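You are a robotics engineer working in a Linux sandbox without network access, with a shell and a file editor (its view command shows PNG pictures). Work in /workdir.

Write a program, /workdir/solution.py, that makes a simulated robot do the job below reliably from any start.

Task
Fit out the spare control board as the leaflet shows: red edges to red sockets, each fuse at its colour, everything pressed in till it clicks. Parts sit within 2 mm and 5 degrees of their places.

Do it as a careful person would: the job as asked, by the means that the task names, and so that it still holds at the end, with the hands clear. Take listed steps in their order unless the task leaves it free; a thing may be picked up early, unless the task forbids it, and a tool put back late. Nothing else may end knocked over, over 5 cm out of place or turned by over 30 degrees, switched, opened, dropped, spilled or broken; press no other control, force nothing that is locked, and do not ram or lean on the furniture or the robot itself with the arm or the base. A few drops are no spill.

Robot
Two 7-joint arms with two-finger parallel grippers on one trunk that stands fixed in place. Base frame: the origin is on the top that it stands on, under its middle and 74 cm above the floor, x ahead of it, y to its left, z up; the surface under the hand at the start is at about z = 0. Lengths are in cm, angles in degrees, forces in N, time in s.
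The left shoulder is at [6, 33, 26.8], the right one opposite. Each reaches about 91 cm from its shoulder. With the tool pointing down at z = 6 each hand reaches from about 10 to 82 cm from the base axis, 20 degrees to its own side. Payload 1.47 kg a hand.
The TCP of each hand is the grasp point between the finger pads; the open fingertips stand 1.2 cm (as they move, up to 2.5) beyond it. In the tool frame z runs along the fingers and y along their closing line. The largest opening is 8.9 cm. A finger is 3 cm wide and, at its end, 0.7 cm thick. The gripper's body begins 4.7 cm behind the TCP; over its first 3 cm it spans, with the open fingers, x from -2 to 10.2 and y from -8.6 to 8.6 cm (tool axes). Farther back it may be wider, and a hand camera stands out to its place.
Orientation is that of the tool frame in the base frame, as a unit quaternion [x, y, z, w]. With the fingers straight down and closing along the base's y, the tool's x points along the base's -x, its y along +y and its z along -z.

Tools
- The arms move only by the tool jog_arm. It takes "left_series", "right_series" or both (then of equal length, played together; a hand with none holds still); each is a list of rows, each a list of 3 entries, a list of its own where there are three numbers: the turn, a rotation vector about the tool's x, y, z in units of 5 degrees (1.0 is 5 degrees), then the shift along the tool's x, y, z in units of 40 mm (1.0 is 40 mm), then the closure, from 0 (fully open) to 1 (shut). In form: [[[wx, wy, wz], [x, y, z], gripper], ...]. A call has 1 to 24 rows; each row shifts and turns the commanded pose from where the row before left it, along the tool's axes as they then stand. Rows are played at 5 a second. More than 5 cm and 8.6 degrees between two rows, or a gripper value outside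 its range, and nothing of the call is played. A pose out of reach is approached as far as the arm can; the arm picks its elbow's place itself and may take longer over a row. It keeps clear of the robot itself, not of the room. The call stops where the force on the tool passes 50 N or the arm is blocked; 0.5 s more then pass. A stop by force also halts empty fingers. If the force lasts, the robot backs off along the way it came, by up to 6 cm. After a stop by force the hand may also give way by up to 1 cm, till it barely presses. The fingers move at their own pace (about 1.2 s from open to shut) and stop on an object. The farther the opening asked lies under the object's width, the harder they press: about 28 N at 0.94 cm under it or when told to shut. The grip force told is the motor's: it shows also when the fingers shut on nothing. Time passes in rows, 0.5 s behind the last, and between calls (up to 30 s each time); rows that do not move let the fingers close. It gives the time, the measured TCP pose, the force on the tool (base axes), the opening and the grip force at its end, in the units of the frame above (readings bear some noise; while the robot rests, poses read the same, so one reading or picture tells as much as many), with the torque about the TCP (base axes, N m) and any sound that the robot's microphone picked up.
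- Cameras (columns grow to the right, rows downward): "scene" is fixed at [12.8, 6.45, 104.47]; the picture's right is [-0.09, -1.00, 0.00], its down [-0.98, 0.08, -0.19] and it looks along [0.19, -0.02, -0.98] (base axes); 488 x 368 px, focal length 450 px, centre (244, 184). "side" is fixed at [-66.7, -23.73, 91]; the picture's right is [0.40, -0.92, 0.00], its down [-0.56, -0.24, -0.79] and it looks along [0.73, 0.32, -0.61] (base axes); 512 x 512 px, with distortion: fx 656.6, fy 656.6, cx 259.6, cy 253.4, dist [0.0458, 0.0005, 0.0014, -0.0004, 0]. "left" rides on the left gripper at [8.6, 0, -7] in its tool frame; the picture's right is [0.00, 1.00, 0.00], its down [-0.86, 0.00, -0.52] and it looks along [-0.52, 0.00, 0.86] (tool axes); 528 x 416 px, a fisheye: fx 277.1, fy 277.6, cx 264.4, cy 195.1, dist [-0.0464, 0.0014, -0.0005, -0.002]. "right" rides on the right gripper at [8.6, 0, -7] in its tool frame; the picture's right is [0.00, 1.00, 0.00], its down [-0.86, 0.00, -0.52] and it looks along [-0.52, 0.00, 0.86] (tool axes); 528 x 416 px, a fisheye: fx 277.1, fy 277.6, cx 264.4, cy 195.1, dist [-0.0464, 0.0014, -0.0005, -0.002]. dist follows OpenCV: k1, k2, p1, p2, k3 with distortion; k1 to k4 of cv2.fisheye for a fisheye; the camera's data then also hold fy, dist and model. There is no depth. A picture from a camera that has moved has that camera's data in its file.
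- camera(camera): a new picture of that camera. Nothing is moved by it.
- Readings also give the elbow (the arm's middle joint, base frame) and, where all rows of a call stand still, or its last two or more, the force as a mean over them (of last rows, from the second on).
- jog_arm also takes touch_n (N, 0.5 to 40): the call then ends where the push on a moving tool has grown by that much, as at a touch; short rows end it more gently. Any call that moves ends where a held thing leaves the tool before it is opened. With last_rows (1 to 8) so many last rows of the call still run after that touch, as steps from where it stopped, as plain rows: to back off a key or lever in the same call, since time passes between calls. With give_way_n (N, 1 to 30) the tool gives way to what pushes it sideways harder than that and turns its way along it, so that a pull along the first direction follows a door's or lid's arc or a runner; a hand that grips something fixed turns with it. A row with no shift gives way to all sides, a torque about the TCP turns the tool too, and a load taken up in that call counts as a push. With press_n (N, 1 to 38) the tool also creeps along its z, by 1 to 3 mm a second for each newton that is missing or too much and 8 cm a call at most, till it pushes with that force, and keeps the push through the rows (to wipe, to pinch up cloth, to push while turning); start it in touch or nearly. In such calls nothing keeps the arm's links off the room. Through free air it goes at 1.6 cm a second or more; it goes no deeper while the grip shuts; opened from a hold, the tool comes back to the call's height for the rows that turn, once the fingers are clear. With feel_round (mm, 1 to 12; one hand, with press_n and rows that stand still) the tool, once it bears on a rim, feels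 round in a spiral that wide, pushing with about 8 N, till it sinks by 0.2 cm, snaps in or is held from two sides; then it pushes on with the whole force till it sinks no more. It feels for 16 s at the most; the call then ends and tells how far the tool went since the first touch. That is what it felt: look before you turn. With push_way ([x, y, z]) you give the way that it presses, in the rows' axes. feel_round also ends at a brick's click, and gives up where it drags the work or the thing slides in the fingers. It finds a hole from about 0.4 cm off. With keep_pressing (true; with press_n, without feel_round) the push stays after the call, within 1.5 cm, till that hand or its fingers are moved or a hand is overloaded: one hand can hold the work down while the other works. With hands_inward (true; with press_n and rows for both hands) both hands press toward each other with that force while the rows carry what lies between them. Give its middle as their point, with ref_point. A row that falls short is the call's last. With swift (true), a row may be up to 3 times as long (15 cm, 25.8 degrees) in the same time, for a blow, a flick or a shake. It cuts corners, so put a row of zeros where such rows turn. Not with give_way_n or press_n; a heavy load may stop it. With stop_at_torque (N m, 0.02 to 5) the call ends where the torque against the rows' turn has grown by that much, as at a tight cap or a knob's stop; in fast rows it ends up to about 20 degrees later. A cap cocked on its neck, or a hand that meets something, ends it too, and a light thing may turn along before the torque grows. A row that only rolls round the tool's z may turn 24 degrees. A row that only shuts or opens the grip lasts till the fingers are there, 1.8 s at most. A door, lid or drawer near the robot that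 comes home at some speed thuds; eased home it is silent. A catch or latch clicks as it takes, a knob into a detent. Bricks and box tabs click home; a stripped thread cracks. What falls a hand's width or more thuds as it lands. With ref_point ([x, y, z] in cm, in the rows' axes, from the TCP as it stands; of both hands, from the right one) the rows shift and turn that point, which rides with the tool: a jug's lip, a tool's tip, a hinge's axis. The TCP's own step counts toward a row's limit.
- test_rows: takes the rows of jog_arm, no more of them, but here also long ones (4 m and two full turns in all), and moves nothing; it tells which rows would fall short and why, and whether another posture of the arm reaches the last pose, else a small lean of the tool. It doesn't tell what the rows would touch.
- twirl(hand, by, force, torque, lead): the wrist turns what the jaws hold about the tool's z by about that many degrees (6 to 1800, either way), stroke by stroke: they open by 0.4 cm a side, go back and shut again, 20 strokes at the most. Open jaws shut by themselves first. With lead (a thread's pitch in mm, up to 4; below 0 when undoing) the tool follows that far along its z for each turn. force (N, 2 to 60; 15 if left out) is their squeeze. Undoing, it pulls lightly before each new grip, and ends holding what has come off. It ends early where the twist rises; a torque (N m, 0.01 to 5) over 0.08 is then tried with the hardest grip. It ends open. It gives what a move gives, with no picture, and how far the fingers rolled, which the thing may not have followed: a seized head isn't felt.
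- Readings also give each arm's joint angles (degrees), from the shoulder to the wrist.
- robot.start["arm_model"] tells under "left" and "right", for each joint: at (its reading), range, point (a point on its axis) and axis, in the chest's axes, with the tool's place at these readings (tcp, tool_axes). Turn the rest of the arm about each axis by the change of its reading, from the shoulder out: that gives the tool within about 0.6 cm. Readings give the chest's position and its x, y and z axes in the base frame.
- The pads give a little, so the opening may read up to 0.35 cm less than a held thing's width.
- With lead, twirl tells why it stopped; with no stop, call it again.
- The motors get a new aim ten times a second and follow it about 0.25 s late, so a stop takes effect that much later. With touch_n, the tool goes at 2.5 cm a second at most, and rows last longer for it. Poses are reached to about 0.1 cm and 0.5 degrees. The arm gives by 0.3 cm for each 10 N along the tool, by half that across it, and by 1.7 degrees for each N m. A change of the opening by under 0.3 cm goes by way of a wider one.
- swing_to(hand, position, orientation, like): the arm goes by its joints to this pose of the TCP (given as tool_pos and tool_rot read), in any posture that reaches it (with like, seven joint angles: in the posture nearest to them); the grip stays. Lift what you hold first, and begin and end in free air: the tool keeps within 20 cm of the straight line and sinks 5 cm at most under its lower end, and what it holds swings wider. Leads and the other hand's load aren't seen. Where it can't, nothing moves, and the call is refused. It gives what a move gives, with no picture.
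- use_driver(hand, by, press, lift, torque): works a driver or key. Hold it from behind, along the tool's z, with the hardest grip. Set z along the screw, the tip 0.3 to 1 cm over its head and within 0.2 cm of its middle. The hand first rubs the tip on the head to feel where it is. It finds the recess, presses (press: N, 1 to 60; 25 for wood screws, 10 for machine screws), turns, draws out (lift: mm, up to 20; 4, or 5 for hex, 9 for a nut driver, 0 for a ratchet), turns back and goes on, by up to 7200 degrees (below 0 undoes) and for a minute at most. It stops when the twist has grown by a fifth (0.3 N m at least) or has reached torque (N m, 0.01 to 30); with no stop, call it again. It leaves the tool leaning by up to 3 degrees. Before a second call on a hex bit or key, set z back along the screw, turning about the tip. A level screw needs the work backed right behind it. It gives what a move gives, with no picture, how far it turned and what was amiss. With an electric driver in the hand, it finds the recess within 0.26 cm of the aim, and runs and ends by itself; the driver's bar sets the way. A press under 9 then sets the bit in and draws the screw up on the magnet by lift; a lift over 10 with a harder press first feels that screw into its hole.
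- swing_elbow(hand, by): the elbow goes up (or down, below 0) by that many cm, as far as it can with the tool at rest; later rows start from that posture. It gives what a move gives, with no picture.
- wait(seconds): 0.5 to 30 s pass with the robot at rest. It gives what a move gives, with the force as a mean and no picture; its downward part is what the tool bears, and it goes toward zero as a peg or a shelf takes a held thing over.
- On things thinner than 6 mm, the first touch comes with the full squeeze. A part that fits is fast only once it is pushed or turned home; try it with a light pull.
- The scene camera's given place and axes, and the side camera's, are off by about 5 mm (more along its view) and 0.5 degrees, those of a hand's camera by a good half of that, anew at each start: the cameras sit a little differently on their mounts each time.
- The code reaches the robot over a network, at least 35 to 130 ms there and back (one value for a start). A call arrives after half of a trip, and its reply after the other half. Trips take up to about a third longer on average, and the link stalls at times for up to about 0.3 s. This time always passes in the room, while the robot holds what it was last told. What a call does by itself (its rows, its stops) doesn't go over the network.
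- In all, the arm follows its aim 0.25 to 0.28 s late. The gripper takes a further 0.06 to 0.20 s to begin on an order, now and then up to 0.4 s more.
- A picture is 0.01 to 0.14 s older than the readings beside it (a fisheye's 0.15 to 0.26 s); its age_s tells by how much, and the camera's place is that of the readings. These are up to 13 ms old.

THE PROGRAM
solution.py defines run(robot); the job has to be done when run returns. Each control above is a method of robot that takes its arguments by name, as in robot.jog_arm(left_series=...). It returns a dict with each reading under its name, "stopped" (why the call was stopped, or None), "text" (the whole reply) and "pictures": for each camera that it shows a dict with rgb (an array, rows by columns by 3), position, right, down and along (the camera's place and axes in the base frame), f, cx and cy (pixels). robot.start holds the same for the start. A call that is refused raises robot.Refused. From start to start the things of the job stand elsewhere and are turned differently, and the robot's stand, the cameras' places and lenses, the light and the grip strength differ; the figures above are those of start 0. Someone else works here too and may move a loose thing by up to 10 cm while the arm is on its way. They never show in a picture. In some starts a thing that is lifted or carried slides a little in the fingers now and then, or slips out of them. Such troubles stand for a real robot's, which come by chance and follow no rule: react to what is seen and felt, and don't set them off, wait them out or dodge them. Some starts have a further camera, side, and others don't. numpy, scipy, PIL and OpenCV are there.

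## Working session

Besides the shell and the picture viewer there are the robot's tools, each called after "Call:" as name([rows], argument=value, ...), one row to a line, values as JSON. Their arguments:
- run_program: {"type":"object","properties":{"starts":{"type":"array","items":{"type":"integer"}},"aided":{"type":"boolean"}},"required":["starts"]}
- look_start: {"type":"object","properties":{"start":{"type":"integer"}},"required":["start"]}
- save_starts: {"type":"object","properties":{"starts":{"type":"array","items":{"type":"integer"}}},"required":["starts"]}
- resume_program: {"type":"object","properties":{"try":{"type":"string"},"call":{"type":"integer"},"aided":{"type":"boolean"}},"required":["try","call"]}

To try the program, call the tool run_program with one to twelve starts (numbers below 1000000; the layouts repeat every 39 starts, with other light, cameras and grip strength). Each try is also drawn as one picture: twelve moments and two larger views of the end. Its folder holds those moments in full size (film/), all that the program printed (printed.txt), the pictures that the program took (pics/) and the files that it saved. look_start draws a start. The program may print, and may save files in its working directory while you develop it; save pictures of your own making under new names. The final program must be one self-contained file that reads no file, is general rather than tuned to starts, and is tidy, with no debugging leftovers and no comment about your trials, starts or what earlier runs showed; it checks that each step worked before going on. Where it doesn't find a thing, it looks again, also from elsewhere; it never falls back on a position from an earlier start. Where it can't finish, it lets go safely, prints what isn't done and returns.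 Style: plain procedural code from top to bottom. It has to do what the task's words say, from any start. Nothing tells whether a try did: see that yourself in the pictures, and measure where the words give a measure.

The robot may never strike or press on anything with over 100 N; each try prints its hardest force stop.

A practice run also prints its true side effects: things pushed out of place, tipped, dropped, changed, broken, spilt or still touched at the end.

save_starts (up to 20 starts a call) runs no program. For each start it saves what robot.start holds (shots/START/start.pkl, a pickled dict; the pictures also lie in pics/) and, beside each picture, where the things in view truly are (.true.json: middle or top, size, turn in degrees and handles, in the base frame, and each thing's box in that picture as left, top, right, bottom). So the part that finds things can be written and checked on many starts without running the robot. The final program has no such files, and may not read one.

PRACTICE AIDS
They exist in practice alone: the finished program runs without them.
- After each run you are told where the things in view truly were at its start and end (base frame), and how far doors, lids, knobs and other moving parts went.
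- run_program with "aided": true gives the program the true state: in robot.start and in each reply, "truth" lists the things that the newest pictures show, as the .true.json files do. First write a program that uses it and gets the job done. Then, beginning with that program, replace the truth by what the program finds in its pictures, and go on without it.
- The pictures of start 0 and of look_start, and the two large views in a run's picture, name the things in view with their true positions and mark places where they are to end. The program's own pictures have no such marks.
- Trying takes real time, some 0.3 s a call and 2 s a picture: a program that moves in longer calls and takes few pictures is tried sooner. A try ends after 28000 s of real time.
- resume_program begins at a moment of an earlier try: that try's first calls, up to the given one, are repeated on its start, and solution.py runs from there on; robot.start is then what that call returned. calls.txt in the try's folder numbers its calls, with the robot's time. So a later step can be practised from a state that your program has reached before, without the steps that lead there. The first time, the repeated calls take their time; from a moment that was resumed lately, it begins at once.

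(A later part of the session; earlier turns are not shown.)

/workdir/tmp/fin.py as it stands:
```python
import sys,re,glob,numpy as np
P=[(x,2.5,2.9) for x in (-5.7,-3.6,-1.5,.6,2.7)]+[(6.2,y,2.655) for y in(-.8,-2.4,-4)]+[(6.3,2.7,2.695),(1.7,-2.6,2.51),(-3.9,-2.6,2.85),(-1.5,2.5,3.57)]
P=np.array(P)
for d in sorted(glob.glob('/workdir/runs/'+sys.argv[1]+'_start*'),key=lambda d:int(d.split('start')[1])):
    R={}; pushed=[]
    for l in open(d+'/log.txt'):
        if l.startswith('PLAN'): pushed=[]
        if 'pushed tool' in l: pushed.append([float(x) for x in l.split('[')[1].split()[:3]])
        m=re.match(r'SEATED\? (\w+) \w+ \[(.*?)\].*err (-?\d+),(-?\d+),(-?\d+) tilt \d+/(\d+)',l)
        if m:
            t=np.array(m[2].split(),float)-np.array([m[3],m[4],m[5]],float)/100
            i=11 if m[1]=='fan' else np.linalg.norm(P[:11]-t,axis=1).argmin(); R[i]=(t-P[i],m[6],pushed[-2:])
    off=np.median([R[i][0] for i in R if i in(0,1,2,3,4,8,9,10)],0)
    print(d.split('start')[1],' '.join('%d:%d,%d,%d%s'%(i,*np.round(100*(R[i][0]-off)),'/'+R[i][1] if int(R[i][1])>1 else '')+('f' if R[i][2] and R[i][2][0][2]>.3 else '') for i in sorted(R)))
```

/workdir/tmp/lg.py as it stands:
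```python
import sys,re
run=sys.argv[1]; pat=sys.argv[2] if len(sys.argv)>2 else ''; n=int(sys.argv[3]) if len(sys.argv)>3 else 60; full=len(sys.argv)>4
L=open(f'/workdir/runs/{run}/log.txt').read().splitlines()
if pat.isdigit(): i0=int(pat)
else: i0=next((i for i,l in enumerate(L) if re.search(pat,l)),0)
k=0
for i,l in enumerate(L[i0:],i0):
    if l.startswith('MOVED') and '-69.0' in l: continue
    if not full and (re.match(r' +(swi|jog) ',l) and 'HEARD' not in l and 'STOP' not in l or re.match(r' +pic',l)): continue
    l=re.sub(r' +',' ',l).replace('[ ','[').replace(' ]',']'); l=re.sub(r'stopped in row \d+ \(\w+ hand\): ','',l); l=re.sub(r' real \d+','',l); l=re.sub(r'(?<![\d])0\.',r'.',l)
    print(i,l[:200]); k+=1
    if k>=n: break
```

Call:
run_program(starts=[1,8,6,25,15,20,22,23,27,29,31,32], aided=true)

```text
start 1: the program ran to its end; ended at 1257 s after 716 calls; force stops 1, the hardest at 50 N; side effects: none; picture: runs/029_start1/film.png
truly, at the start (base frame, cm): axis driver middle [64.6, 31.7, 1.1], turned -46.0 degrees; axis driver middle [47.6, 25.4, 1.7], turned -48.0 degrees; axis driver middle [55.3, 43.6, 1.1], turned -27.0 degrees; axis driver middle [25.2, 27.2, 1.1], turned -15.0 degrees; extruder driver middle [48.9, 39.3, 1.1], turned -62.0 degrees; blade fuse middle [15.7, -7.9, 0.7], turned 11.0 degrees; blade fuse middle [8.1, 5.4, 0.3], turned 19.0 degrees; blade fuse middle [13.0, 11.5, 0.3], turned 7.0 degrees; host module middle [23.0, 17.4, 1.1], turned 25.0 degrees; radio module middle [23.9, -14.6, 0.7], turned -4.0 degrees; terminal block middle [10.8, 20.3, 1.1], turned 134.0 degrees; fan bridge middle [34.5, 29.0, 2.0], turned 50.0 degrees; leaflet middle [54.8, -1.9, 13.3], turned -142.0 degrees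; driver holder middle [54.1, 25.8, 0.7], turned -132.0 degrees; module holder middle [20.9, -0.4, 0.7], turned -135.0 degrees
truly, at the end (base frame, cm): axis driver middle [37.2, 16.0, 2.9], turned -135.0 degrees; axis driver middle [35.7, 14.5, 2.9], turned -135.0 degrees; axis driver middle [38.7, 17.5, 2.9], turned -135.0 degrees; axis driver middle [40.2, 19.0, 2.9], turned -135.0 degrees; extruder driver middle [34.2, 13.0, 2.9], turned -135.0 degrees; blade fuse middle [29.5, 12.9, 2.6], turned 46.0 degrees; blade fuse middle [28.4, 14.0, 2.6], turned 45.0 degrees; blade fuse middle [27.1, 15.1, 2.6], turned 45.0 degrees; host module middle [23.0, 17.4, 1.1], turned 25.0 degrees; radio module middle [31.3, 17.3, 2.6], turned -134.0 degrees; terminal block middle [31.8, 10.3, 2.7], turned -135.0 degrees; fan bridge middle [34.5, 29.0, 2.0], turned 50.0 degrees; leaflet middle [54.8, -1.9, 13.3], turned -142.0 degrees; module holder middle [20.9, -0.3, 0.7], turned -135.0 degrees
Not fitted: radio module, host module, fan bridge

start 8: the program ran to its end; ended at 1028 s after 571 calls; force stops 0; side effects: none; picture: runs/029_start8/film.png
truly, at the start (base frame, cm): axis driver middle [29.9, 38.0, 1.7], turned 16.0 degrees; axis driver middle [48.4, 35.5, 1.1], turned -143.0 degrees; axis driver middle [49.6, 3.8, 1.1], turned 103.0 degrees; axis driver middle [21.8, 23.5, 1.1], turned 139.0 degrees; extruder driver middle [36.3, 49.8, 1.1], turned 162.0 degrees; blade fuse middle [43.8, -6.4, 0.3], turned -128.0 degrees; blade fuse middle [55.4, -8.3, 0.3], turned -113.0 degrees; blade fuse middle [36.5, -7.6, 0.9], turned -71.0 degrees; host module middle [19.0, 9.0, 1.0], turned 132.0 degrees; radio module middle [44.0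, 3.8, 0.7], turned 92.0 degrees; terminal block middle [24.7, 2.0, 1.1], turned 57.0 degrees; fan bridge middle [45.9, 16.5, 2.0], turned -118.0 degrees; leaflet middle [63.4, 16.0, 13.3], turned -90.0 degrees; module holder middle [35.1, -5.4, 0.7], turned -91.0 degrees; driver holder middle [35.0, 37.5, 0.7], turned -90.0 degrees
truly, at the end (base frame, cm): axis driver middle [35.0, 19.7, 2.9], turned -90.0 degrees; axis driver middle [35.0, 17.6, 2.9], turned -90.0 degrees; axis driver middle [35.0, 21.6, 3.0], turned -90.0 degrees; axis driver middle [35.0, 15.5, 2.9], turned -90.0 degrees; extruder driver middle [35.0, 13.4, 2.9], turned -90.0 degrees; blade fuse middle [31.7, 9.8, 2.6], turned 90.0 degrees; blade fuse middle [30.1, 9.8, 2.6], turned -90.0 degrees; blade fuse middle [28.5, 9.8, 2.6], turned 90.0 degrees; host module middle [30.0, 20.0, 2.9], turned -90.0 degrees; radio module middle [30.0, 14.4, 2.5], turned -90.0 degrees; terminal block middle [35.2, 9.8, 2.7], turned -90.0 degrees; fan bridge middle [35.0, 17.6, 3.7], turned -90.0 degrees; guide wheel middle [33.5, -50.0, 0.5], turned -90.0 degrees; round spacer middle [39.5, -62.0, 0.5], turned -90.0 degrees; guide wheel middle [33.5, -62.0, 0.5], turned -90.0 degrees; slotted rail middle [46.0, -67.0, 1.0], turned -90.0 degrees
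All parts are fitted.

start 6: the program ran to its end; ended at 1010 s after 559 calls; force stops 0; side effects: none; picture: runs/029_start6/film.png
truly, at the start (base frame, cm): axis driver middle [42.3, 11.0, 1.1], turned 178.0 degrees; axis driver middle [63.0, 27.5, 1.1], turned 38.0 degrees; axis driver middle [38.4, 25.5, 1.7], turned 58.0 degrees; axis driver middle [28.1, -6.2, 1.1], turned 108.0 degrees; extruder driver middle [32.4, 27.4, 1.1], turned -65.0 degrees; blade fuse middle [20.9, 2.2, 0.9], turned 65.0 degrees; blade fuse middle [30.0, -2.1, 0.3], turned 5.0 degrees; blade fuse middle [5.4, 20.1, 0.3], turned -91.0 degrees; host module middle [24.4, 9.0, 1.6], turned -124.0 degrees; radio module middle [18.0, 25.5, 0.7], turned 175.0 degrees; terminal block middle [28.8, -13.2, 1.1], turned 34.0 degrees; fan bridge middle [48.6, 13.1, 2.0], turned 144.0 degrees; leaflet middle [56.1, -5.2, 13.3], turned -135.0 degrees; driver holder middle [51.3, 30.1, 0.7], turned -135.0 degrees; module holder middle [20.1, 1.0, 0.7], turned -129.0 degrees
truly, at the end (base frame, cm): axis driver middle [38.7, 17.5, 2.9], turned -135.0 degrees; axis driver middle [35.7, 14.5, 2.9], turned -135.0 degrees; axis driver middle [40.2, 19.0, 2.9], turned -135.0 degrees; axis driver middle [37.2, 16.0, 2.9], turned -135.0 degrees; extruder driver middle [34.2, 13.0, 2.9], turned -135.0 degrees; blade fuse middle [29.5, 12.9, 2.6], turned -135.0 degrees; blade fuse middle [28.3, 14.1, 2.6], turned 46.0 degrees; blade fuse middle [27.2, 15.2, 2.6], turned 45.0 degrees; host module middle [35.3, 21.3, 2.9], turned -135.0 degrees; radio module middle [31.4, 17.3, 2.5], turned -135.0 degrees; terminal block middle [31.8, 10.3, 2.7], turned -135.0 degrees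; fan bridge middle [37.2, 16.0, 3.7], turned 45.0 degrees; leaflet middle [56.1, -5.2, 13.3], turned -135.0 degrees
All parts are fitted.

start 25: the program ran to its end; ended at 1411 s after 783 calls; force stops 0; side effects: none; picture: runs/029_start25/film.png
truly, at the start (base frame, cm): axis driver middle [53.2, 30.5, 1.1], turned -145.0 degrees; axis driver middle [46.3, 6.3, 1.1], turned 150.0 degrees; axis driver middle [15.7, 19.1, 1.1], turned 84.0 degrees; axis driver middle [51.7, 22.6, 1.7], turned -39.0 degrees; extruder driver middle [44.5, 25.2, 1.1], turned -66.0 degrees; blade fuse middle [13.8, 23.9, 0.3], turned 44.0 degrees; blade fuse middle [6.5, 17.7, 0.3], turned 47.0 degrees; blade fuse middle [11.6, 13.8, 0.3], turned -98.0 degrees; host module middle [16.9, -13.6, 1.8], turned 59.0 degrees; radio module middle [29.0, -1.1, 0.7], turned -7.0 degrees; terminal block middle [2.9, 10.4, 1.1], turned 22.0 degrees; fan bridge middle [37.8, -1.4, 2.0], turned -138.0 degrees; leaflet middle [49.1, -12.3, 13.3], turned -135.0 degrees; driver holder middle [52.0, 17.8, 0.7], turned -140.0 degrees; module holder middle [16.8, -13.3, 0.7], turned -152.0 degrees
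truly, at the end (base frame, cm): axis driver middle [30.1, 8.9, 2.9], turned -135.0 degrees; axis driver middle [28.6, 7.4, 2.9], turned -135.0 degrees; axis driver middle [33.1, 11.9, 2.9], turned -134.0 degrees; axis driver middle [31.6, 10.4, 2.9], turned -135.0 degrees; extruder driver middle [27.2, 5.9, 2.9], turned -134.0 degrees; blade fuse middle [22.3, 5.7, 2.6], turned -135.0 degrees; blade fuse middle [21.3, 7.0, 2.8], turned -135.0 degrees; blade fuse middle [20.1, 8.1, 2.6], turned -135.0 degrees; host module middle [28.2, 14.2, 2.9], turned -135.0 degrees; radio module middle [24.3, 10.2, 2.6], turned -135.0 degrees; terminal block middle [24.7, 3.3, 2.7], turned -134.0 degrees; fan bridge middle [30.1, 8.9, 3.7], turned 45.0 degrees; leaflet middle [49.1, -12.3, 13.3], turned -135.0 degrees; module holder middle [16.8, -13.3, 0.7], turned -152.0 degrees
All parts are fitted.

start 15: the program ran to its end; ended at 973 s after 543 calls; force stops 0; side effects: none; picture: runs/029_start15/film.png
truly, at the start (base frame, cm): axis driver middle [19.8, 15.3, 1.1], turned 79.0 degrees; axis driver middle [27.7, 52.3, 1.1], turned -30.0 degrees; axis driver middle [14.5, 0.0, 1.1], turned -96.0 degrees; axis driver middle [50.9, 27.6, 0.7], turned 85.0 degrees; extruder driver middle [42.1, 19.2, 1.1], turned 156.0 degrees; blade fuse middle [16.4, -6.2, 0.3], turned 38.0 degrees; blade fuse middle [24.3, -8.2, 0.3], turned 71.0 degrees; blade fuse middle [21.0, 7.5, 0.3], turned 117.0 degrees; host module middle [45.0, -2.8, 1.0], turned 83.0 degrees; radio module middle [9.3, 5.4, 0.7], turned -92.0 degrees; terminal block middle [33.1, -20.8, 1.1], turned -172.0 degrees; fan bridge middle [45.9, 10.1, 2.0], turned -140.0 degrees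; driver holder middle [43.6, 38.3, 0.7], turned -82.0 degrees; leaflet middle [63.4, 16.0, 13.3], turned -90.0 degrees; module holder middle [35.0, -5.5, 0.7], turned -90.0 degrees
truly, at the end (base frame, cm): axis driver middle [35.0, 17.6, 2.9], turned -90.0 degrees; axis driver middle [35.0, 15.5, 2.9], turned -90.0 degrees; axis driver middle [35.0, 21.8, 2.9], turned -90.0 degrees; extruder driver middle [35.0, 13.4, 2.9], turned -90.0 degrees; blade fuse middle [31.7, 9.8, 2.8], turned 90.0 degrees; blade fuse middle [30.1, 9.8, 2.8], turned -90.0 degrees; blade fuse middle [28.5, 9.8, 2.6], turned 90.0 degrees; host module middle [29.9, 20.0, 2.9], turned -91.0 degrees; radio module middle [29.9, 14.4, 2.5], turned -90.0 degrees; terminal block middle [35.2, 9.8, 2.7], turned -90.0 degrees; fan bridge middle [35.0, 17.6, 3.7], turned -90.0 degrees; guide wheel middle [33.5, -50.0, 0.5], turned -90.0 degrees; round spacer middle [39.5, -62.0, 0.5], turned -90.0 degrees; guide wheel middle [33.5, -62.0, 0.5], turned -90.0 degrees; slotted rail middle [46.0, -67.0, 1.0], turned -90.0 degrees; round spacer middle [27.5, -62.0, 0.5], turned -90.0 degrees
All parts are fitted.

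start 20: the program ran to its end; ended at 923 s after 505 calls; force stops 0; side effects: none; picture: runs/029_start20/film.png
truly, at the start (base frame, cm): axis driver middle [44.9, 45.6, 1.1], turned 151.0 degrees; axis driver middle [19.4, 34.1, 1.1], turned -129.0 degrees; axis driver middle [25.1, 32.2, 1.1], turned 1.0 degrees; axis driver middle [18.6, 14.6, 1.1], turned -65.0 degrees; extruder driver middle [37.0, 24.2, 1.1], turned 168.0 degrees; blade fuse middle [39.8, -9.3, 0.3], turned -60.0 degrees; blade fuse middle [19.9, -12.2, 0.9], turned -165.0 degrees; blade fuse middle [38.6, -0.9, 0.3], turned -132.0 degrees; host module middle [18.7, 3.2, 1.6], turned 163.0 degrees; radio module middle [36.9, 12.4, 0.7], turned -177.0 degrees; terminal block middle [43.3, 1.2, 1.1], turned 23.0 degrees; fan bridge middle [42.0, 25.4, 2.0], turned -94.0 degrees; leaflet middle [58.4, 21.0, 13.3], turned -90.0 degrees; driver holder middle [30.0, 42.5, 0.7], turned -90.0 degrees; module holder middle [20.6, -3.9, 0.7], turned -88.0 degrees
truly, at the end (base frame, cm): axis driver middle [30.0, 20.5, 2.9], turned -90.0 degrees; axis driver middle [30.0, 22.6, 2.9], turned -90.0 degrees; axis driver middle [30.0, 24.7, 2.9], turned -90.0 degrees; axis driver middle [30.0, 26.8, 2.9], turned -90.0 degrees; extruder driver middle [30.0, 18.4, 2.9], turned -90.0 degrees; blade fuse middle [26.7, 14.8, 2.6], turned -90.0 degrees; blade fuse middle [25.1, 14.8, 2.6], turned -90.0 degrees; blade fuse middle [23.5, 15.0, 2.6], turned -91.0 degrees; host module middle [24.9, 25.0, 2.8], turned -90.0 degrees; radio module middle [25.0, 19.4, 2.5], turned -91.0 degrees; terminal block middle [30.2, 14.8, 2.7], turned -91.0 degrees; fan bridge middle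 [30.0, 22.6, 3.7], turned -90.0 degrees; guide wheel middle [28.5, -45.0, 0.5], turned -90.0 degrees; slotted rail middle [41.0, -62.0, 1.0], turned -90.0 degrees; guide wheel middle [28.5, -57.0, 0.5], turned -90.0 degrees; leaflet middle [55.8, -69.0, 13.3], turned -90.0 degrees
All parts are fitted.

start 22: the program ran to its end; ended at 1010 s after 553 calls; force stops 0; side effects: none; picture: runs/029_start22/film.png
truly, at the start (base frame, cm): axis driver middle [24.7, 22.6, 1.1], turned 100.0 degrees; axis driver middle [63.5, 27.5, 1.1], turned 118.0 degrees; axis driver middle [57.9, 18.8, 1.1], turned 91.0 degrees; axis driver middle [65.0, 20.2, 1.1], turned 17.0 degrees; extruder driver middle [41.3, 35.3, 1.1], turned 26.0 degrees; blade fuse middle [28.6, -1.7, 0.5], turned 76.0 degrees; blade fuse middle [23.5, -9.4, 0.3], turned -45.0 degrees; blade fuse middle [12.4, 6.6, 0.3], turned -67.0 degrees; host module middle [8.2, -6.4, 1.0], turned 127.0 degrees; radio module middle [25.7, 5.7, 1.3], turned 19.0 degrees; terminal block middle [35.6, -5.6, 1.1], turned -101.0 degrees; fan bridge middle [47.3, 10.9, 2.0], turned 28.0 degrees; leaflet middle [53.8, -5.7, 13.3], turned -135.0 degrees; module holder middle [20.9, -0.4, 0.7], turned -135.0 degrees; driver holder middle [51.3, 30.1, 0.7], turned -135.0 degrees
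truly, at the end (base frame, cm): axis driver middle [40.2, 19.0, 2.9], turned -135.0 degrees; axis driver middle [35.7, 14.5, 2.9], turned -135.0 degrees; axis driver middle [38.7, 17.5, 2.9], turned -135.0 degrees; axis driver middle [37.2, 16.0, 2.9], turned -135.0 degrees; extruder driver middle [34.2, 13.0, 2.9], turned -135.0 degrees; blade fuse middle [29.5, 12.9, 2.6], turned -135.0 degrees; blade fuse middle [28.3, 14.1, 2.6], turned -135.0 degrees; blade fuse middle [27.2, 15.2, 2.6], turned -135.0 degrees; host module middle [35.3, 21.3, 2.8], turned -136.0 degrees; radio module middle [31.3, 17.3, 2.5], turned -134.0 degrees; terminal block middle [31.8, 10.3, 2.7], turned -135.0 degrees; fan bridge middle [37.2, 16.0, 3.7], turned -135.0 degrees; leaflet middle [53.8, -5.7, 13.3], turned -135.0 degrees; module holder middle [20.9, -0.4, 0.7], turned -135.0 degrees
All parts are fitted.

start 23: the program ran to its end; ended at 1123 s after 645 calls; force stops 1, the hardest at 50 N; side effects: none; picture: runs/029_start23/film.png
truly, at the start (base frame, cm): axis driver middle [61.2, 18.5, 1.1], turned -118.0 degrees; axis driver middle [28.9, 29.0, 1.1], turned -36.0 degrees; axis driver middle [17.0, 11.1, 1.1], turned 93.0 degrees; axis driver middle [24.3, 21.5, 1.1], turned -4.0 degrees; extruder driver middle [67.7, 23.7, 1.1], turned -29.0 degrees; blade fuse middle [31.3, -16.5, 0.3], turned 84.0 degrees; blade fuse middle [10.4, 11.0, 0.3], turned -173.0 degrees; blade fuse middle [32.8, -6.1, 0.3], turned 119.0 degrees; host module middle [53.9, 15.8, 1.0], turned -113.0 degrees; radio module middle [16.7, 19.4, 0.7], turned 94.0 degrees; terminal block middle [28.9, -8.9, 1.1], turned 29.0 degrees; fan bridge middle [41.0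, 3.7, 2.0], turned 69.0 degrees; leaflet middle [56.1, -5.2, 13.3], turned -135.0 degrees; module holder middle [20.9, -0.4, 0.7], turned -135.0 degrees; driver holder middle [51.3, 30.1, 0.7], turned -135.0 degrees
truly, at the end (base frame, cm): axis driver middle [40.2, 19.0, 2.9], turned -135.0 degrees; axis driver middle [38.7, 17.5, 2.9], turned -135.0 degrees; axis driver middle [35.7, 14.5, 2.9], turned -135.0 degrees; axis driver middle [37.3, 16.2, 2.9], turned -135.0 degrees; extruder driver middle [34.2, 13.0, 2.9], turned -135.0 degrees; blade fuse middle [29.4, 12.9, 2.6], turned -135.0 degrees; blade fuse middle [28.3, 14.0, 2.8], turned 45.0 degrees; blade fuse middle [27.2, 15.2, 2.6], turned 45.0 degrees; host module middle [53.9, 15.8, 1.0], turned -113.0 degrees; radio module middle [31.3, 17.2, 2.7], turned -136.0 degrees; terminal block middle [31.8, 10.3, 2.7], turned -135.0 degrees; fan bridge middle [41.0, 3.7, 2.0], turned 69.0 degrees; leaflet middle [56.1, -5.2, 13.3], turned -135.0 degrees; module holder middle [20.9, -0.4, 0.7], turned -135.0 degrees
Not fitted: radio module, host module, fan bridge

start 27: the program ran to its end; ended at 876 s after 503 calls; force stops 0; side effects: none; picture: runs/029_start27/film.png
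truly, at the start (base frame, cm): axis driver middle [46.8, 43.8, 1.1], turned 143.0 degrees; axis driver middle [62.5, 27.4, 1.1], turned 13.0 degrees; axis driver middle [40.2, 3.9, 1.1], turned 133.0 degrees; axis driver middle [59.2, 17.8, 1.1], turned -118.0 degrees; extruder driver middle [54.8, 21.6, 1.1], turned 179.0 degrees; blade fuse middle [9.3, 13.6, 0.3], turned 171.0 degrees; blade fuse middle [10.8, 9.5, 0.3], turned 45.0 degrees; blade fuse middle [19.7, 24.2, 0.3], turned 11.0 degrees; host module middle [28.9, 23.0, 1.3], turned -56.0 degrees; radio module middle [30.5, -9.2, 0.7], turned 137.0 degrees; terminal block middle [35.6, -2.1, 1.1], turned 76.0 degrees; fan bridge middle [48.5, 11.8, 2.0], turned 44.0 degrees; leaflet middle [58.2, -1.4, 13.3], turned -136.0 degrees; module holder middle [20.9, -0.4, 0.7], turned -135.0 degrees; driver holder middle [51.3, 30.1, 0.7], turned -135.0 degrees
truly, at the end (base frame, cm): axis driver middle [35.7, 14.5, 2.9], turned -135.0 degrees; axis driver middle [37.2, 16.0, 2.9], turned -135.0 degrees; axis driver middle [40.2, 19.0, 2.9], turned -135.0 degrees; axis driver middle [38.7, 17.5, 2.9], turned -134.0 degrees; extruder driver middle [34.2, 13.0, 2.9], turned -135.0 degrees; blade fuse middle [29.5, 12.9, 2.6], turned -134.0 degrees; blade fuse middle [28.4, 14.1, 2.7], turned 46.0 degrees; blade fuse middle [27.2, 15.2, 2.6], turned -135.0 degrees; host module middle [35.3, 21.3, 2.9], turned -135.0 degrees; radio module middle [31.3, 17.3, 2.5], turned -135.0 degrees; terminal block middle [31.8, 10.3, 2.7], turned -135.0 degrees; fan bridge middle [37.2, 16.0, 3.7], turned -135.0 degrees; leaflet middle [58.2, -1.4, 13.3], turned -136.0 degrees; module holder middle [20.9, -0.4, 0.7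], turned -135.0 degrees
All parts are fitted.

start 29: the program ran to its end; ended at 818 s after 467 calls; force stops 0; side effects: none; picture: runs/029_start29/film.png
truly, at the start (base frame, cm): axis driver middle [43.0, 19.9, 1.1], turned -111.0 degrees; axis driver middle [23.2, 28.7, 1.1], turned -14.0 degrees; axis driver middle [15.6, 2.9, 1.1], turned 178.0 degrees; axis driver middle [26.2, 7.5, 1.7], turned 108.0 degrees; extruder driver middle [21.8, 35.4, 1.1], turned -120.0 degrees; blade fuse middle [24.0, -5.1, 0.3], turned -61.0 degrees; blade fuse middle [31.6, -14.4, 0.5], turned 3.0 degrees; blade fuse middle [10.0, 4.6, 0.3], turned 141.0 degrees; host module middle [46.7, 6.6, 1.0], turned 96.0 degrees; radio module middle [54.4, -7.8, 0.7], turned -100.0 degrees; terminal block middle [22.4, -13.2, 1.1], turned 68.0 degrees; fan bridge middle [18.2, 15.6, 2.0], turned -58.0 degrees; leaflet middle [62.7, 22.9, 13.3], turned -92.0 degrees; module holder middle [35.0, -5.5, 0.7], turned -90.0 degrees; driver holder middle [35.0, 37.5, 0.7], turned -90.0 degrees
truly, at the end (base frame, cm): axis driver middle [35.0, 15.5, 2.9], turned -90.0 degrees; axis driver middle [35.0, 19.7, 2.9], turned -90.0 degrees; axis driver middle [35.0, 17.6, 2.9], turned -90.0 degrees; axis driver middle [35.0, 21.8, 2.9], turned -90.0 degrees; extruder driver middle [35.0, 13.4, 2.9], turned -90.0 degrees; blade fuse middle [31.7, 9.8, 2.6], turned 90.0 degrees; blade fuse middle [30.1, 10.0, 2.6], turned -90.0 degrees; blade fuse middle [28.5, 9.9, 2.6], turned 90.0 degrees; host module middle [29.9, 19.9, 3.1], turned -90.0 degrees; radio module middle [29.9, 14.4, 2.6], turned -90.0 degrees; terminal block middle [35.2, 9.8, 2.7],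 turned -89.0 degrees; fan bridge middle [35.0, 17.6, 3.7], turned 90.0 degrees; guide wheel middle [33.5, -50.0, 0.5], turned -90.0 degrees; round spacer middle [39.5, -62.0, 0.5], turned -90.0 degrees; guide wheel middle [33.5, -62.0, 0.5], turned -90.0 degrees; slotted rail middle [46.0, -67.0, 1.0], turned -90.0 degrees
All parts are fitted.

start 31: the program ran to its end; ended at 1013 s after 542 calls; force stops 0; side effects: none; picture: runs/029_start31/film.png
truly, at the start (base frame, cm): axis driver middle [44.2, 13.6, 1.1], turned 97.0 degrees; axis driver middle [40.6, 17.4, 1.1], turned 177.0 degrees; axis driver middle [26.6, 34.6, 1.1], turned 42.0 degrees; axis driver middle [41.1, 12.5, 0.7], turned 172.0 degrees; extruder driver middle [49.0, 19.4, 1.1], turned -151.0 degrees; blade fuse middle [19.7, 4.8, 0.3], turned 164.0 degrees; blade fuse middle [21.7, 13.1, 0.3], turned -31.0 degrees; blade fuse middle [29.0, 4.9, 0.3], turned -90.0 degrees; host module middle [15.3, 15.2, 1.0], turned 4.0 degrees; radio module middle [21.2, -21.1, 0.7], turned -48.0 degrees; terminal block middle [20.4, 27.6, 1.1], turned 161.0 degrees; fan bridge middle [45.3, 4.4, 2.0], turned -97.0 degrees; module holder middle [35.0, -5.5, 0.7], turned -90.0 degrees; driver holder middle [35.0, 37.5, 0.7], turned -90.0 degrees; leaflet middle [62.5, 9.6, 13.3], turned -92.0 degrees
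truly, at the end (base frame, cm): axis driver middle [35.0, 17.6, 2.9], turned -90.0 degrees; axis driver middle [35.0, 21.8, 2.9], turned -90.0 degrees; axis driver middle [35.0, 15.5, 2.9], turned -90.0 degrees; axis driver middle [35.0, 19.7, 2.9], turned -90.0 degrees; extruder driver middle [35.0, 13.4, 2.9], turned -90.0 degrees; blade fuse middle [31.7, 10.0, 2.8], turned 90.0 degrees; blade fuse middle [30.1, 9.8, 2.8], turned -90.0 degrees; blade fuse middle [28.5, 9.8, 2.6], turned -90.0 degrees; host module middle [29.9, 20.0, 2.8], turned -90.0 degrees; radio module middle [30.0, 14.4, 2.5], turned -89.0 degrees; terminal block middle [35.2, 9.8, 2.7], turned -90.0 degrees; fan bridge middle [35.0, 17.6, 3.7], turned -90.0 degrees; guide wheel middle [33.5, -50.0, 0.5], turned -90.0 degrees; round spacer middle [39.5, -62.0, 0.5], turned -90.0 degrees; guide wheel middle [33.5, -62.0, 0.5], turned -90.0 degrees; slotted rail middle [46.0, -67.0, 1.0], turned -90.0 degrees
All parts are fitted.

start 32: the program ran to its end; ended at 897 s after 500 calls; force stops 0; side effects: none; picture: runs/029_start32/film.png
truly, at the start (base frame, cm): axis driver middle [26.5, 30.4, 1.1], turned 150.0 degrees; axis driver middle [49.0, 7.7, 1.1], turned 179.0 degrees; axis driver middle [40.2, 38.7, 1.1], turned -87.0 degrees; axis driver middle [50.7, 24.2, 1.7], turned -178.0 degrees; extruder driver middle [49.3, 34.5, 0.7], turned -103.0 degrees; blade fuse middle [10.2, -10.6, 0.9], turned 177.0 degrees; blade fuse middle [17.4, -18.4, 0.3], turned -33.0 degrees; blade fuse middle [6.9, 10.1, 0.3], turned -138.0 degrees; host module middle [17.3, 15.6, 1.0], turned -114.0 degrees; radio module middle [12.4, 21.7, 0.7], turned -128.0 degrees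; terminal block middle [32.1, -2.1, 1.1], turned 27.0 degrees; fan bridge middle [27.0, -10.6, 2.0], turned 28.0 degrees; leaflet middle [49.1, -12.3, 13.3], turned -135.0 degrees; driver holder middle [43.3, 23.5, 0.7], turned -135.0 degrees; module holder middle [12.3, -9.7, 0.7], turned -134.0 degrees
truly, at the end (base frame, cm): axis driver middle [30.1, 8.9, 2.9], turned -135.0 degrees; axis driver middle [31.6, 10.4, 2.9], turned -135.0 degrees; axis driver middle [33.1, 11.9, 2.9], turned -135.0 degrees; extruder driver middle [27.2, 5.9, 2.9], turned -135.0 degrees; blade fuse middle [22.4, 5.8, 2.6], turned 45.0 degrees; blade fuse middle [21.3, 7.0, 2.6], turned 45.0 degrees; blade fuse middle [20.1, 8.1, 2.6], turned 43.0 degrees; host module middle [28.2, 14.2, 2.9], turned -135.0 degrees; radio module middle [24.2, 10.3, 2.6], turned -135.0 degrees; terminal block middle [24.7, 3.3, 2.7], turned -135.0 degrees; fan bridge middle [30.1, 8.9, 3.7], turned 45.0 degrees; leaflet middle [49.1, -12.3, 13.3], turned -135.0 degrees; module holder middle [12.3, -9.7, 0.7], turned -134.0 degrees
All parts are fitted.
```

```bash
cd /workdir; python tmp/sm.py 029; python tmp/fin.py 029; echo; python tmp/fin.py 028
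```

```text
029_start1 73:axis Fr oo!SI | 119:axis Fl oo!SI | 161:axis Fl oo!SI | 202:axis Fl oo!SII | 245:extr Fl oo!SIi | 285:red Hl Moo!SII | 358:blue N I | 386:blue dl bI | 416:blue dl  | 442:blue Hl oo!SI | 510:yell Hr oo!SI | 573:term Fl oo!SI | 621:radi Fr I | 655:radi Fr oo!
029_start6 114:axis Hl Ii | 147:axis Fl oo!S | 182:axis Fl oo!S | 218:axis Fl oo!S | 251:axis Fl oo!S | 290:extr Fl oo!SII | 332:red dl  | 358:red Hl oo!S | 422:blue Hl oo!SI | 494:yell dr  | 519:yell Hl oo!S | 590:term Fr bI | 607:term Fr oo!SI | 657:radi Fl Rx4oo!S | 707:host Fl oo!S | 746:fan Fl oo!S
029_start8 77:axis Fl oo!SI | 128:axis Fl oo!SI | 171:axis Fl oo!SI | 215:axis Fr oo!SII | 268:extr Fl oo!SIi | 313:red Hr oo!SI | 386:blue dr R | 418:blue Hr Roo!SI | 488:yell Hr I | 514:yell dr  | 537:yell Hr RRoo!SI | 610:term Fl oo!S | 651:radi Fl oo!S | 690:host Fl bI | 713:host Fr oo!S | 755:fan Fl oo!S
029_start15 75:axis dl  | 107:axis Hl  | 139:axis Hr oo!SI | 205:axis Fl oo!SI | 244:axis Fr oo!SI | 295:axis Fr ooo!S[5id] | 360:extr Fl oo!SIi | 407:red Fl oo!SI | 452:blue Hr Roo!S | 518:yell Hr Roo!SI | 598:term Fl oo!SI | 646:radi Fl oo!S | 682:host Fl oo!S | 725:fan Fl oo!S
029_start20 69:axis Fr oo!SI | 121:axis Fl RRoo!SI | 169:axis Fl oo!SI | 213:axis Fl oo!SiIII | 264:extr Fl oo!SIi | 307:red Hr Roo!SI | 379:blue Hl (thud)(slip)I | 428:blue Hr oo!S | 486:yell Hl oo!SI | 555:term Fr oo!SI | 598:radi Fr oo!S | 637:host Fr oo!S | 674:fan Fl oo!S
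029_start22 158:axis Fl oo!S | 192:axis Fl oo!S | 230:axis Fl oo!S | 274:axis Fl oo!SiIII | 323:extr Fl oo!SIi | 366:red dl  | 388:red Hl oo!SI | 457:blue Hl oo!S | 518:yell Hr oo!SI | 588:term Fr oo!SI | 634:radi Fr oo!S | 674:host dl  | 701:host Fl oo!S | 739:fan Fl oo!S
029_start23 87:axis Fl oo!SI | 129:axis Fl oo!SI | 167:axis Fr oo!(pop)o!SI | 220:axis Fr oo!S[5id] | 275:extr Fl oo!SIi | 320:red Hr oo!SI | 390:blue Hr oo!S | 454:yell Hl Roo!SI | 528:term Fr oo!SI | 575:radi Fl RRoo(slip)
029_start25 264:axis Fr oo!S | 310:axis Fr (slip) | 331:axis Fl oo!S | 370:axis Fl oo!SIIIi | 434:axis Hl (slip)I | 484:axis dl  | 511:axis Fl oo!S | 543:extr Fl oo!S | 578:red Hr bIi | 603:red dr  | 624:red Hr ooo!S | 696:blue Hr oo!SS | 773:yell Hr oo!S | 840:term Fr oo!S | 878:radi Fr iiiI | 909:radi Fr oo!S | 946:host Fl oo!S | 985:fan Fl bI | 1003:fan Fl (slip)I | 1027:fan Fl oo!S
029_start27 69:axis Fl oo!SI | 114:axis Fl oo!SI | 154:axis Fl oo!SI | 197:axis Fl oo!SIx4 | 250:extr Fl oo!SIiI | 296:red dl  | 323:red Hl oo!S | 389:blue dl  | 417:blue Hl oo!S | 472:yell dl  | 497:yell Hl oo!SI | 560:term Fr oo!SI | 610:radi Fr oo!S | 647:host Fr oo!S | 682:fan Fl oo!S
029_start29 73:axis Fr oo!SI | 117:axis Fr oo!SI | 164:axis Fr oo!SI | 208:axis Fl oo!S[5id] | 264:extr Fl oo!SIi | 303:red Hr RRoo!SI | 376:blue dl  | 400:blue Hl oo!S | 464:yell Fr oo!SI | 510:term Fr oo!SI | 553:radi Fr oo!S | 590:host Fr oo!S | 635:fan Fr oo!S
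029_start31 77:axis Fl oo!SII | 121:axis Hr oo!S | 182:axis Fl oo!SI | 228:axis Fl oo!SII | 270:extr Fl oo!SIi | 313:red Hl oo!S | 374:blue Hr oo!SI | 439:yell dl  | 461:yell Hr ooo!SI | 550:term Hr bI | 582:term Hr bI | 613:term Fl oo!SI | 654:radi Fl oo!S | 690:host Fr oo!S | 730:fan Fr oo!S
029_start32 69:axis Fl oo!SI | 113:axis Fl oo!SI | 153:axis Fl bI | 171:axis Fr oo!SI | 219:axis Fl oo!SIi | 259:extr Hl oo!SIi | 326:red Hl oo!SI | 396:blue Hl oo!SI | 473:yell Fr oo!SI | 543:term Fr oo!SI | 589:radi Fr oo!S | 627:host Fr oo!(pop)o!S | 679:fan Fr oo!S
1 0:-5,0,0 1:-3,0,0 2:-1,0,0 3:1,-1,-1 4:3,-1,-1 5:-8,3,-5 6:-8,-7,-5 7:6,-2,-5f 8:3,0,0
6 0:-4,1,0 1:-2,-1,0 2:0,1,0 3:2,-1,0 4:4,-1,0 5:-7,3,-6 6:-7,-7,-6 7:-8,-2,-6f 8:5,-1,0 9:-3,6,-1f 10:0,1,5 11:0,1,13
8 0:20,1,9f 1:0,0,-1 2:1,0,-1 3:0,-1,-1 4:1,-2,1 5:10,-2,-6 6:9,-2,-6 7:9,-3,-6 8:0,-3,1 9:-1,9,-1 10:-1,11,4 11:0,-1,14
15 0:0,0,0 1:0,0,0 2:0,0,0 3:0,0,0 4:0,0,0 5:10,0,16f 6:10,1,16f 7:10,1,-5 8:0,1,1 9:-1,0,-1 10:0,0,5 11:-1,0,13f
20 0:0,-3,0 1:0,-3,0 2:-1,-1,0 3:-1,1,0 4:0,1,0 5:11,4,-6f 6:13,4,-6/2 7:-7,3,-6 8:-1,4,2 9:3,12,-1f 10:2,-3,-5 11:0,-1,13
22 0:-6,0,0 1:-3,0,0 2:-1,0,0 3:1,-1,0 4:3,-2,1 5:-8,3,-6 6:-10,-7,-6 7:-9,-3,-4/2 8:3,-1,2 9:2,0,-1 10:-3,1,-5f 11:-2,0,13
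23 0:-5,0,-1 1:-2,-1,-1 2:-21,-7,-1 3:2,0,1 4:4,0,1 5:-7,5,-4 6:0,1,16f 7:-7,-1,-5/2f 8:5,1,2f
25 0:-2,0,0 1:1,0,0 2:3,0,0 3:5,-2,0 4:-1,3,0 5:8,-1,-6 6:-14,-4,15f 7:-8,-6,-4f 8:1,-12,1 9:-2,6,9f 10:-1,2,4f 11:2,-1,13
27 0:-5,3,0 1:-3,1,-1 2:-1,1,0 3:1,-1,0 4:3,-2,0 5:-9,1,-4 6:-17,-2,4f 7:-11,-4,-4 8:4,-3,2f 9:1,-1,-1 10:-5,3,5f 11:-1,1,13
29 0:0,0,-1 1:0,0,-1 2:1,0,0 3:0,0,-1 4:0,-1,0 5:9,-3,-6 6:-11,-2,-4/2 7:-1,-2,-4 8:0,-3,1 9:-1,-2,10/3f 10:8,0,25/7 11:0,-1,12
31 0:1,1,0 1:1,1,0 2:1,0,0 3:-1,-1,0 4:-1,-1,0 5:-11,-1,15f 6:9,-2,16f 7:8,-1,-6/2 8:1,-2,0 9:-1,10,-1 10:-2,0,-6 11:1,0,13
32 0:-4,-1,-1 1:-1,0,-1 2:2,0,-1 3:3,1,0 4:-1,9,0 5:-12,-1,-6/2f 6:-11,5,-6f 7:-4,1,-6/2 8:-1,-4,1f 9:1,-5,9f 10:2,1,4f 11:2,0,12f

1 0:-4,1,0 1:-2,1,0 2:0,0,0 3:2,0,0 4:5,0,0 5:0,-3,-6f
3 0:0,4,1 1:0,2,0 2:0,0,0 3:0,0,0 4:0,-1,0 5:-2,-4,4/2f 6:-2,-4,4f 7:-3,-4,-5f 8:0,-4,1 9:-3,0,10f 10:-3,12,-4f 11:0,0,13f
4 0:-5,2,0 1:-3,1,0 2:-1,0,0 3:1,-1,0 4:3,-2,0 5:-1,-5,-3f 6:-9,-8,-4f 7:-9,-4,-4f 8:5,-2,2 9:3,0,0f 10:-3,1,-5f 11:-1,0,13
6 0:-4,1,0f 1:-2,1,0 2:1,-1,0f 3:2,-1,0 4:4,-1,0 5:-7,3,-5f 6:-8,-8,5/6f 8:5,-1,1 9:-3,7,-1f 10:-1,2,-5f 11:0,0,14
8 0:0,2,0 1:0,2,0 2:0,0,0 3:0,0,0 4:0,-1,0 5:-1,-2,-6f 6:-2,-2,-6f 7:8,-2,6f 8:0,-4,2f 9:-2,-1,0f 10:-2,2,4f 11:-1,0,13f
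9 0:0,-1,-1 1:0,-1,-1 2:0,0,0 3:0,0,0 4:0,1,0 5:0,2,-4f 6:2,2,-5f 7:-8,2,4f 8:0,2,2 9:1,11,9/3f 10:1,-1,-6f 11:-1,0,13
13 0:-4,1,-1 1:0,0,1 2:0,0,1 3:3,-1,-1 4:5,-1,1 5:-7,3,-5f 6:-6,-7,-6f 7:-7,-2,-5/2f 8:6,-1,1 9:-3,7,-2f 10:-1,1,-5f 11:1,0,12
16 0:0,-2,-1 1:1,-2,-1 2:0,0,0 3:0,0,0 4:0,2,0 5:12,3,-4f 6:-8,3,-5f 7:13,4,-4f 8:0,3,0 9:2,2,9/3f 10:2,-2,-6f 11:0,-1,13
17 0:-6,0,0 1:-3,0,0 2:-1,0,0 3:1,-1,0 4:3,-1,1 5:-9,3,4f 6:-1,0,-5f 7:-9,-3,-6/2f 8:3,-1,0 9:2,0,10/2f 10:-3,2,6f 11:-2,0,13
18 0:0,-3,1 1:1,-1,0 2:0,-1,0 3:0,1,1 4:0,1,0 5:-9,2,-6f 6:3,2,-5f 7:2,2,-6f 8:0,2,1f 9:2,1,-1f 10:2,-2,-6f 11:0,-1,13
24 0:0,1,0 1:0,0,0 2:1,0,0 3:0,0,0 4:0,0,0f 5:9,-2,-5f 6:9,-1,-5f 7:-1,-1,-4f 8:0,-1,0 9:-1,10,0f 10:-1,11,-5f 11:0,0,12f
25 0:-3,2,-1 1:0,0,-1 2:2,0,0 3:4,0,0 4:-1,5,0 5:-7,2,-6f 6:0,-2,-6/2f 7:-8,-4,-6f 8:0,-10,0
```

```bash
cd /workdir && python tmp/lg.py 029_start1 655 45 f | cut -c1-190; echo; python tmp/lg.py 029_start23 590 40 f | cut -c1-190
```

```text
655 PLAN radio module [29.72 14.46 .69] up [-. -.01 1.] [err 2,-1,2 tilt 1/0] FIT right cost 2.33 grip 1,0 bite .26 tip [. -.93 1.28] lean -6 -> -6 to [1.7 -2.6 1.8]
656  swi r t 850.0 [29.17 13.59 14.47] lean 15 gap .0 F [.3, -.4, .2] dq 0
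657  swi r t 850.9 [28.88 13.56 16.18] lean 15 gap .0 F [-.2, .0, -.6] dq 0
658  swi r t 853.0 [30.2 14.9 9.21] lean 6 gap .0 F [.1, -.6, .0] dq 3
659  jog r t 854.2 [30.19 14.91 9.21] lean 6 gap 2.21 F [-.2, .9, .3]
660  jog r t 855.5 [30.28 14.87 7.82] lean 6 gap 2.21 F [1.2, .0, -.7]
661  pic 112 right
662  refit radio module [29.74 14.47 .67] up [-. . 1.] [err 4,0,1 tilt 0/0] moved [-. -.01 -.02 .79 -.1 -.18] sh .94 fi .77 hue .74 lead .73 g 335 GOOD
663  jog r t 858.5 [30.14 14.88 4.67] lean 6 gap 2.21 F [-.4, -.7, .2]
664  pic 113 right
665  refit radio module [29.71 14.47 .67] up [-. -.01 1.] [err 0,0,1 tilt 0/0] moved [.02 .02 . -.61 -.02 -.17] sh .88 fi .57 hue .74 lead .70 g 278 GOOD
666  jog r t 861.0 [30.12 14.88 3.67] lean 5 gap 2.21 F [-.3, -.6, -.2]
667  at grasp tool off [-.1 -.02 -.06 -.3 .32 -.07]
668  jog r t 862.3 [30.11 14.89 3.69] lean 5 gap 1.47 F [.7, .9, .8]
669  jog r t 864.9 [30.04 14.87 8.7] lean 6 gap 1.47 F [-1.0, -.7, .2]
670  swi r t 865.9 [30.01 14.85 10.26] lean 6 gap 1.47 F [.0, -.4, -1.8] dq 2
671  swi r t 867.9 [14.21 10.01 14.45] lean 4 gap 1.47 F [.1, -.5, -.5] dq 1
672  swi r t 869.9 [1.73 -3.22 10.98] lean 5 gap 1.47 F [.4, -.4, -.3] dq 1
673  jog r t 871.7 [1.72 -3.19 8.33] lean 5 gap 1.47 F [.4, -.8, .4]
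674  pic 114 right
675  held change [.11 -.01 .1 -.02 -.08 -.11] slid .00 sh .90 fi .77 hue .64 lead .86 g 241 GOOD was [err 10,-10,18 tilt 0/3] now [err 9,0,7 tilt 0/3]
676  over seat: tool off [.07 -.01 2.69 -.02 .02 .13] board seen [.01 -.02 .04 -.02 .04 -.01]
677  jog r t 874.6 [1.67 -3.2 6.66] lean 5 gap 1.47 F [.2, -1.1, .7]
678  pic 115 right
679  held change [.02 -. .02 .05 .03 -.13] slid .00 sh .93 fi .84 hue .64 lead .87 g 192 GOOD was [err 7,-9,1 tilt 0/3] now [err 7,-8,-1 tilt 0/3]
680  over seat: tool off [.01 -.02 1.02 .03 .11 .24] board seen [.03 . .04 -.02 .06 -.]
681  jog r t 876.7 [1.65 -3.15 6.4] lean 5 gap 1.47 F [.0, .7, -.4]
682  jog r t 877.5 [1.6 -3.28 6.47] lean 5 gap 1.47 F [.6, .2, -.2]
683  jog r t 878.8 [1.6 -3.24 6.52] lean 5 gap .0 F [.2, 1.3, .5] STOP touch
684  at grasp tool off [-.07 .05 .82 -.41 .11 .28]
685  jog r t 880.9 [1.57 -3.39 6.19] lean 5 gap .0 F [-.1, .4, 1.6] STOP touch
686  pushed tool off [-.1 -.1 .49 -.43 .47 .16]
687  jog r t 884.1 [1.5 -3.37 5.79] lean 5 gap .0 F [-.2, -.9, .9] STOP touch HEARD snap
688  pushed tool off [-.18 -.08 .09 -.03 .39 .17]
689  jog r t 885.7 [1.4 -3.38 6.7] lean 5 gap .0 F [.1, .4, 1.5]
690  jog r t 886.5 [1.65 -3.38 6.75] lean 5 gap .0 F [.2, .3, -.7]
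691  pic 116 right
692  jog r t 889.5 [1.76 -3.46 10.76] lean 5 gap .0 F [-.3, .4, .1]
693  jog r t 891.0 [1.76 -3.46 10.73] lean 5 gap .0 F [.3, -.3, 1.0]
694  swi r t 893.2 [5.53 -2.14 19.52] lean 31 gap .0 F [-.1, .4, -.5] dq 3
695  pic 117 right
696  swi r t 895.4 [5.55 -3.62 19.55] lean 31 gap .0 F [-.4, -.2, .2] dq 1
697  pic 118 right
698  swi r t 898.7 [28.06 27.52 33.87] lean 0 gap .0 F [.3, .3, -.5] dq 1
699  swi l t 901.1 [-47.2 -7.33 20.78] lean 12 gap .0 F [1.2, -.8, -1.0] dq 3

590  refit radio module [10.68 -14.45 .74] up [-. -.02 1.] [err 3,-3,0 tilt 1/0] moved [-.04 -.02 . -.04 -.91 -.01] sh .81 fi .51 hue .74 lead .74 g 317 GOOD
591  jog l t 752.7 [10.34 -14.11 3.82] lean 6 gap 2.23 F [.5, .1, -.7]
592  at grasp tool off [.06 -.01 .01 .17 .06 .03]
593  jog l t 753.9 [10.33 -14.12 3.82] lean 6 gap 1.49 F [-.2, -.4, -.2]
594  jog l t 756.5 [10.29 -14.16 8.81] lean 6 gap 1.49 F [.2, .5, -.4]
595  swi l t 757.6 [12.94 -9.64 9.05] lean 14 gap 1.49 F [.3, -.1, -.2] dq 1
596 REFUSED [68.6 -22.72 -17.39 159.15 72.34 8.77 37.62] 
597  swi l t 759.2 [10.43 4.39 13.95] lean 37 gap 1.49 F [.2, .6, -.9] dq 2
598 REFUSED [68.6 -22.72 -17.39 159.15 72.34 8.77 37.62] 
599  swi l t 760.4 [10.76 8.02 16.52] lean 43 gap 1.49 F [-.1, -.6, -.6] dq 3
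600  swi l t 761.6 [11.45 9.49 17.75] lean 43 gap 1.49 F [.3, .7, .0] dq 1
601  swi l t 764.0 [1.73 -3.14 11.12] lean 5 gap 1.49 F [-.2, -.3, -.5] dq 0
602  jog l t 765.8 [1.61 -3.12 8.42] lean 5 gap 1.49 F [-.3, -.5, -.1]
603  pic 96 left
604  held change [-.02 -. -.02 -.04 -.37 -.01] slid .00 sh .91 fi .77 hue .62 lead .85 g 197 GOOD was [err -11,7,-3 tilt 0/1] now [err -11,6,-1 tilt 0/1]
605  over seat: tool off [-.14 .03 2.82 -.03 .23 -.09] board seen [.02 -.01 -. . . .02]
606  jog l t 768.5 [1.73 -3.17 6.59] lean 5 gap 1.49 F [1.1, -.3, -.8]
607  pic 97 left
608  held change [-. -. -. -.04 -.2 .01] slid .00 sh .89 fi .74 hue .62 lead .85 g 176 GOOD was [err -7,10,2 tilt 0/1] now [err -7,10,3 tilt 0/1]
609  over seat: tool off [-.02 .01 1.05 -.19 .18 -.11] board seen [.01 -.01 -.01 .03 .02 .02]
610  jog l t 770.9 [1.82 -3.17 6.32] lean 5 gap 1.49 F [-.4, .0, -.1]
611  jog l t 771.6 [1.73 -3.11 6.32] lean 4 gap 1.49 F [.0, .3, -1.3]
612  at grasp tool off [.02 .03 .78 .13 -.42 -.08]
613  jog l t 773.2 [1.77 -3.13 6.08] lean 4 gap 1.49 F [-1.0, -1.8, -.7] STOP touch
614  pushed tool off [.06 .01 .54 .21 -.03 -.35]
615  jog l t 774.9 [1.76 -3.11 5.92] lean 4 gap 1.49 F [.8, -.9, -2.5] STOP touch
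616  pushed tool off [.05 .03 .38 .21 -.03 -.35]
617  jog l t 776.7 [1.66 -2.92 6.] lean 4 gap .02 F [.3, -.2, 1.2] STOP the held thing left the tool
618  pushed tool off [-.06 .22 .46 .84 .25 -.1]
619  jog l t 778.0 [1.66 -2.98 6.64] lean 4 gap .02 F [-.1, .3, -.3]
620  jog l t 778.8 [1.8 -3.13 6.59] lean 5 gap .02 F [.1, -.3, -.4]
621  pic 98 left
622  jog l t 781.8 [1.61 -3.11 10.51] lean 5 gap .02 F [.2, .5, -.3]
623  jog l t 783.2 [1.61 -3.1 10.52] lean 5 gap .02 F [-.2, -.1, .4]
624  swi l t 785.2 [-.62 -4.25 14.06] lean 15 gap .02 F [.3, .4, .2] dq 0
625  swi l t 787.1 [-1.86 -3.82 19.62] lean 31 gap .02 F [-.7, -.3, -.3] dq 1
626  pic 99 left
627  swi l t 789.0 [-2.16 -3.75 19.6] lean 31 gap .02 F [.3, .5, .5] dq 0
628  pic 100 left
629  swi l t 792.2 [-11.85 6.06 20.94] lean 23 gap .02 F [-.4, .4, .4] dq 3
```

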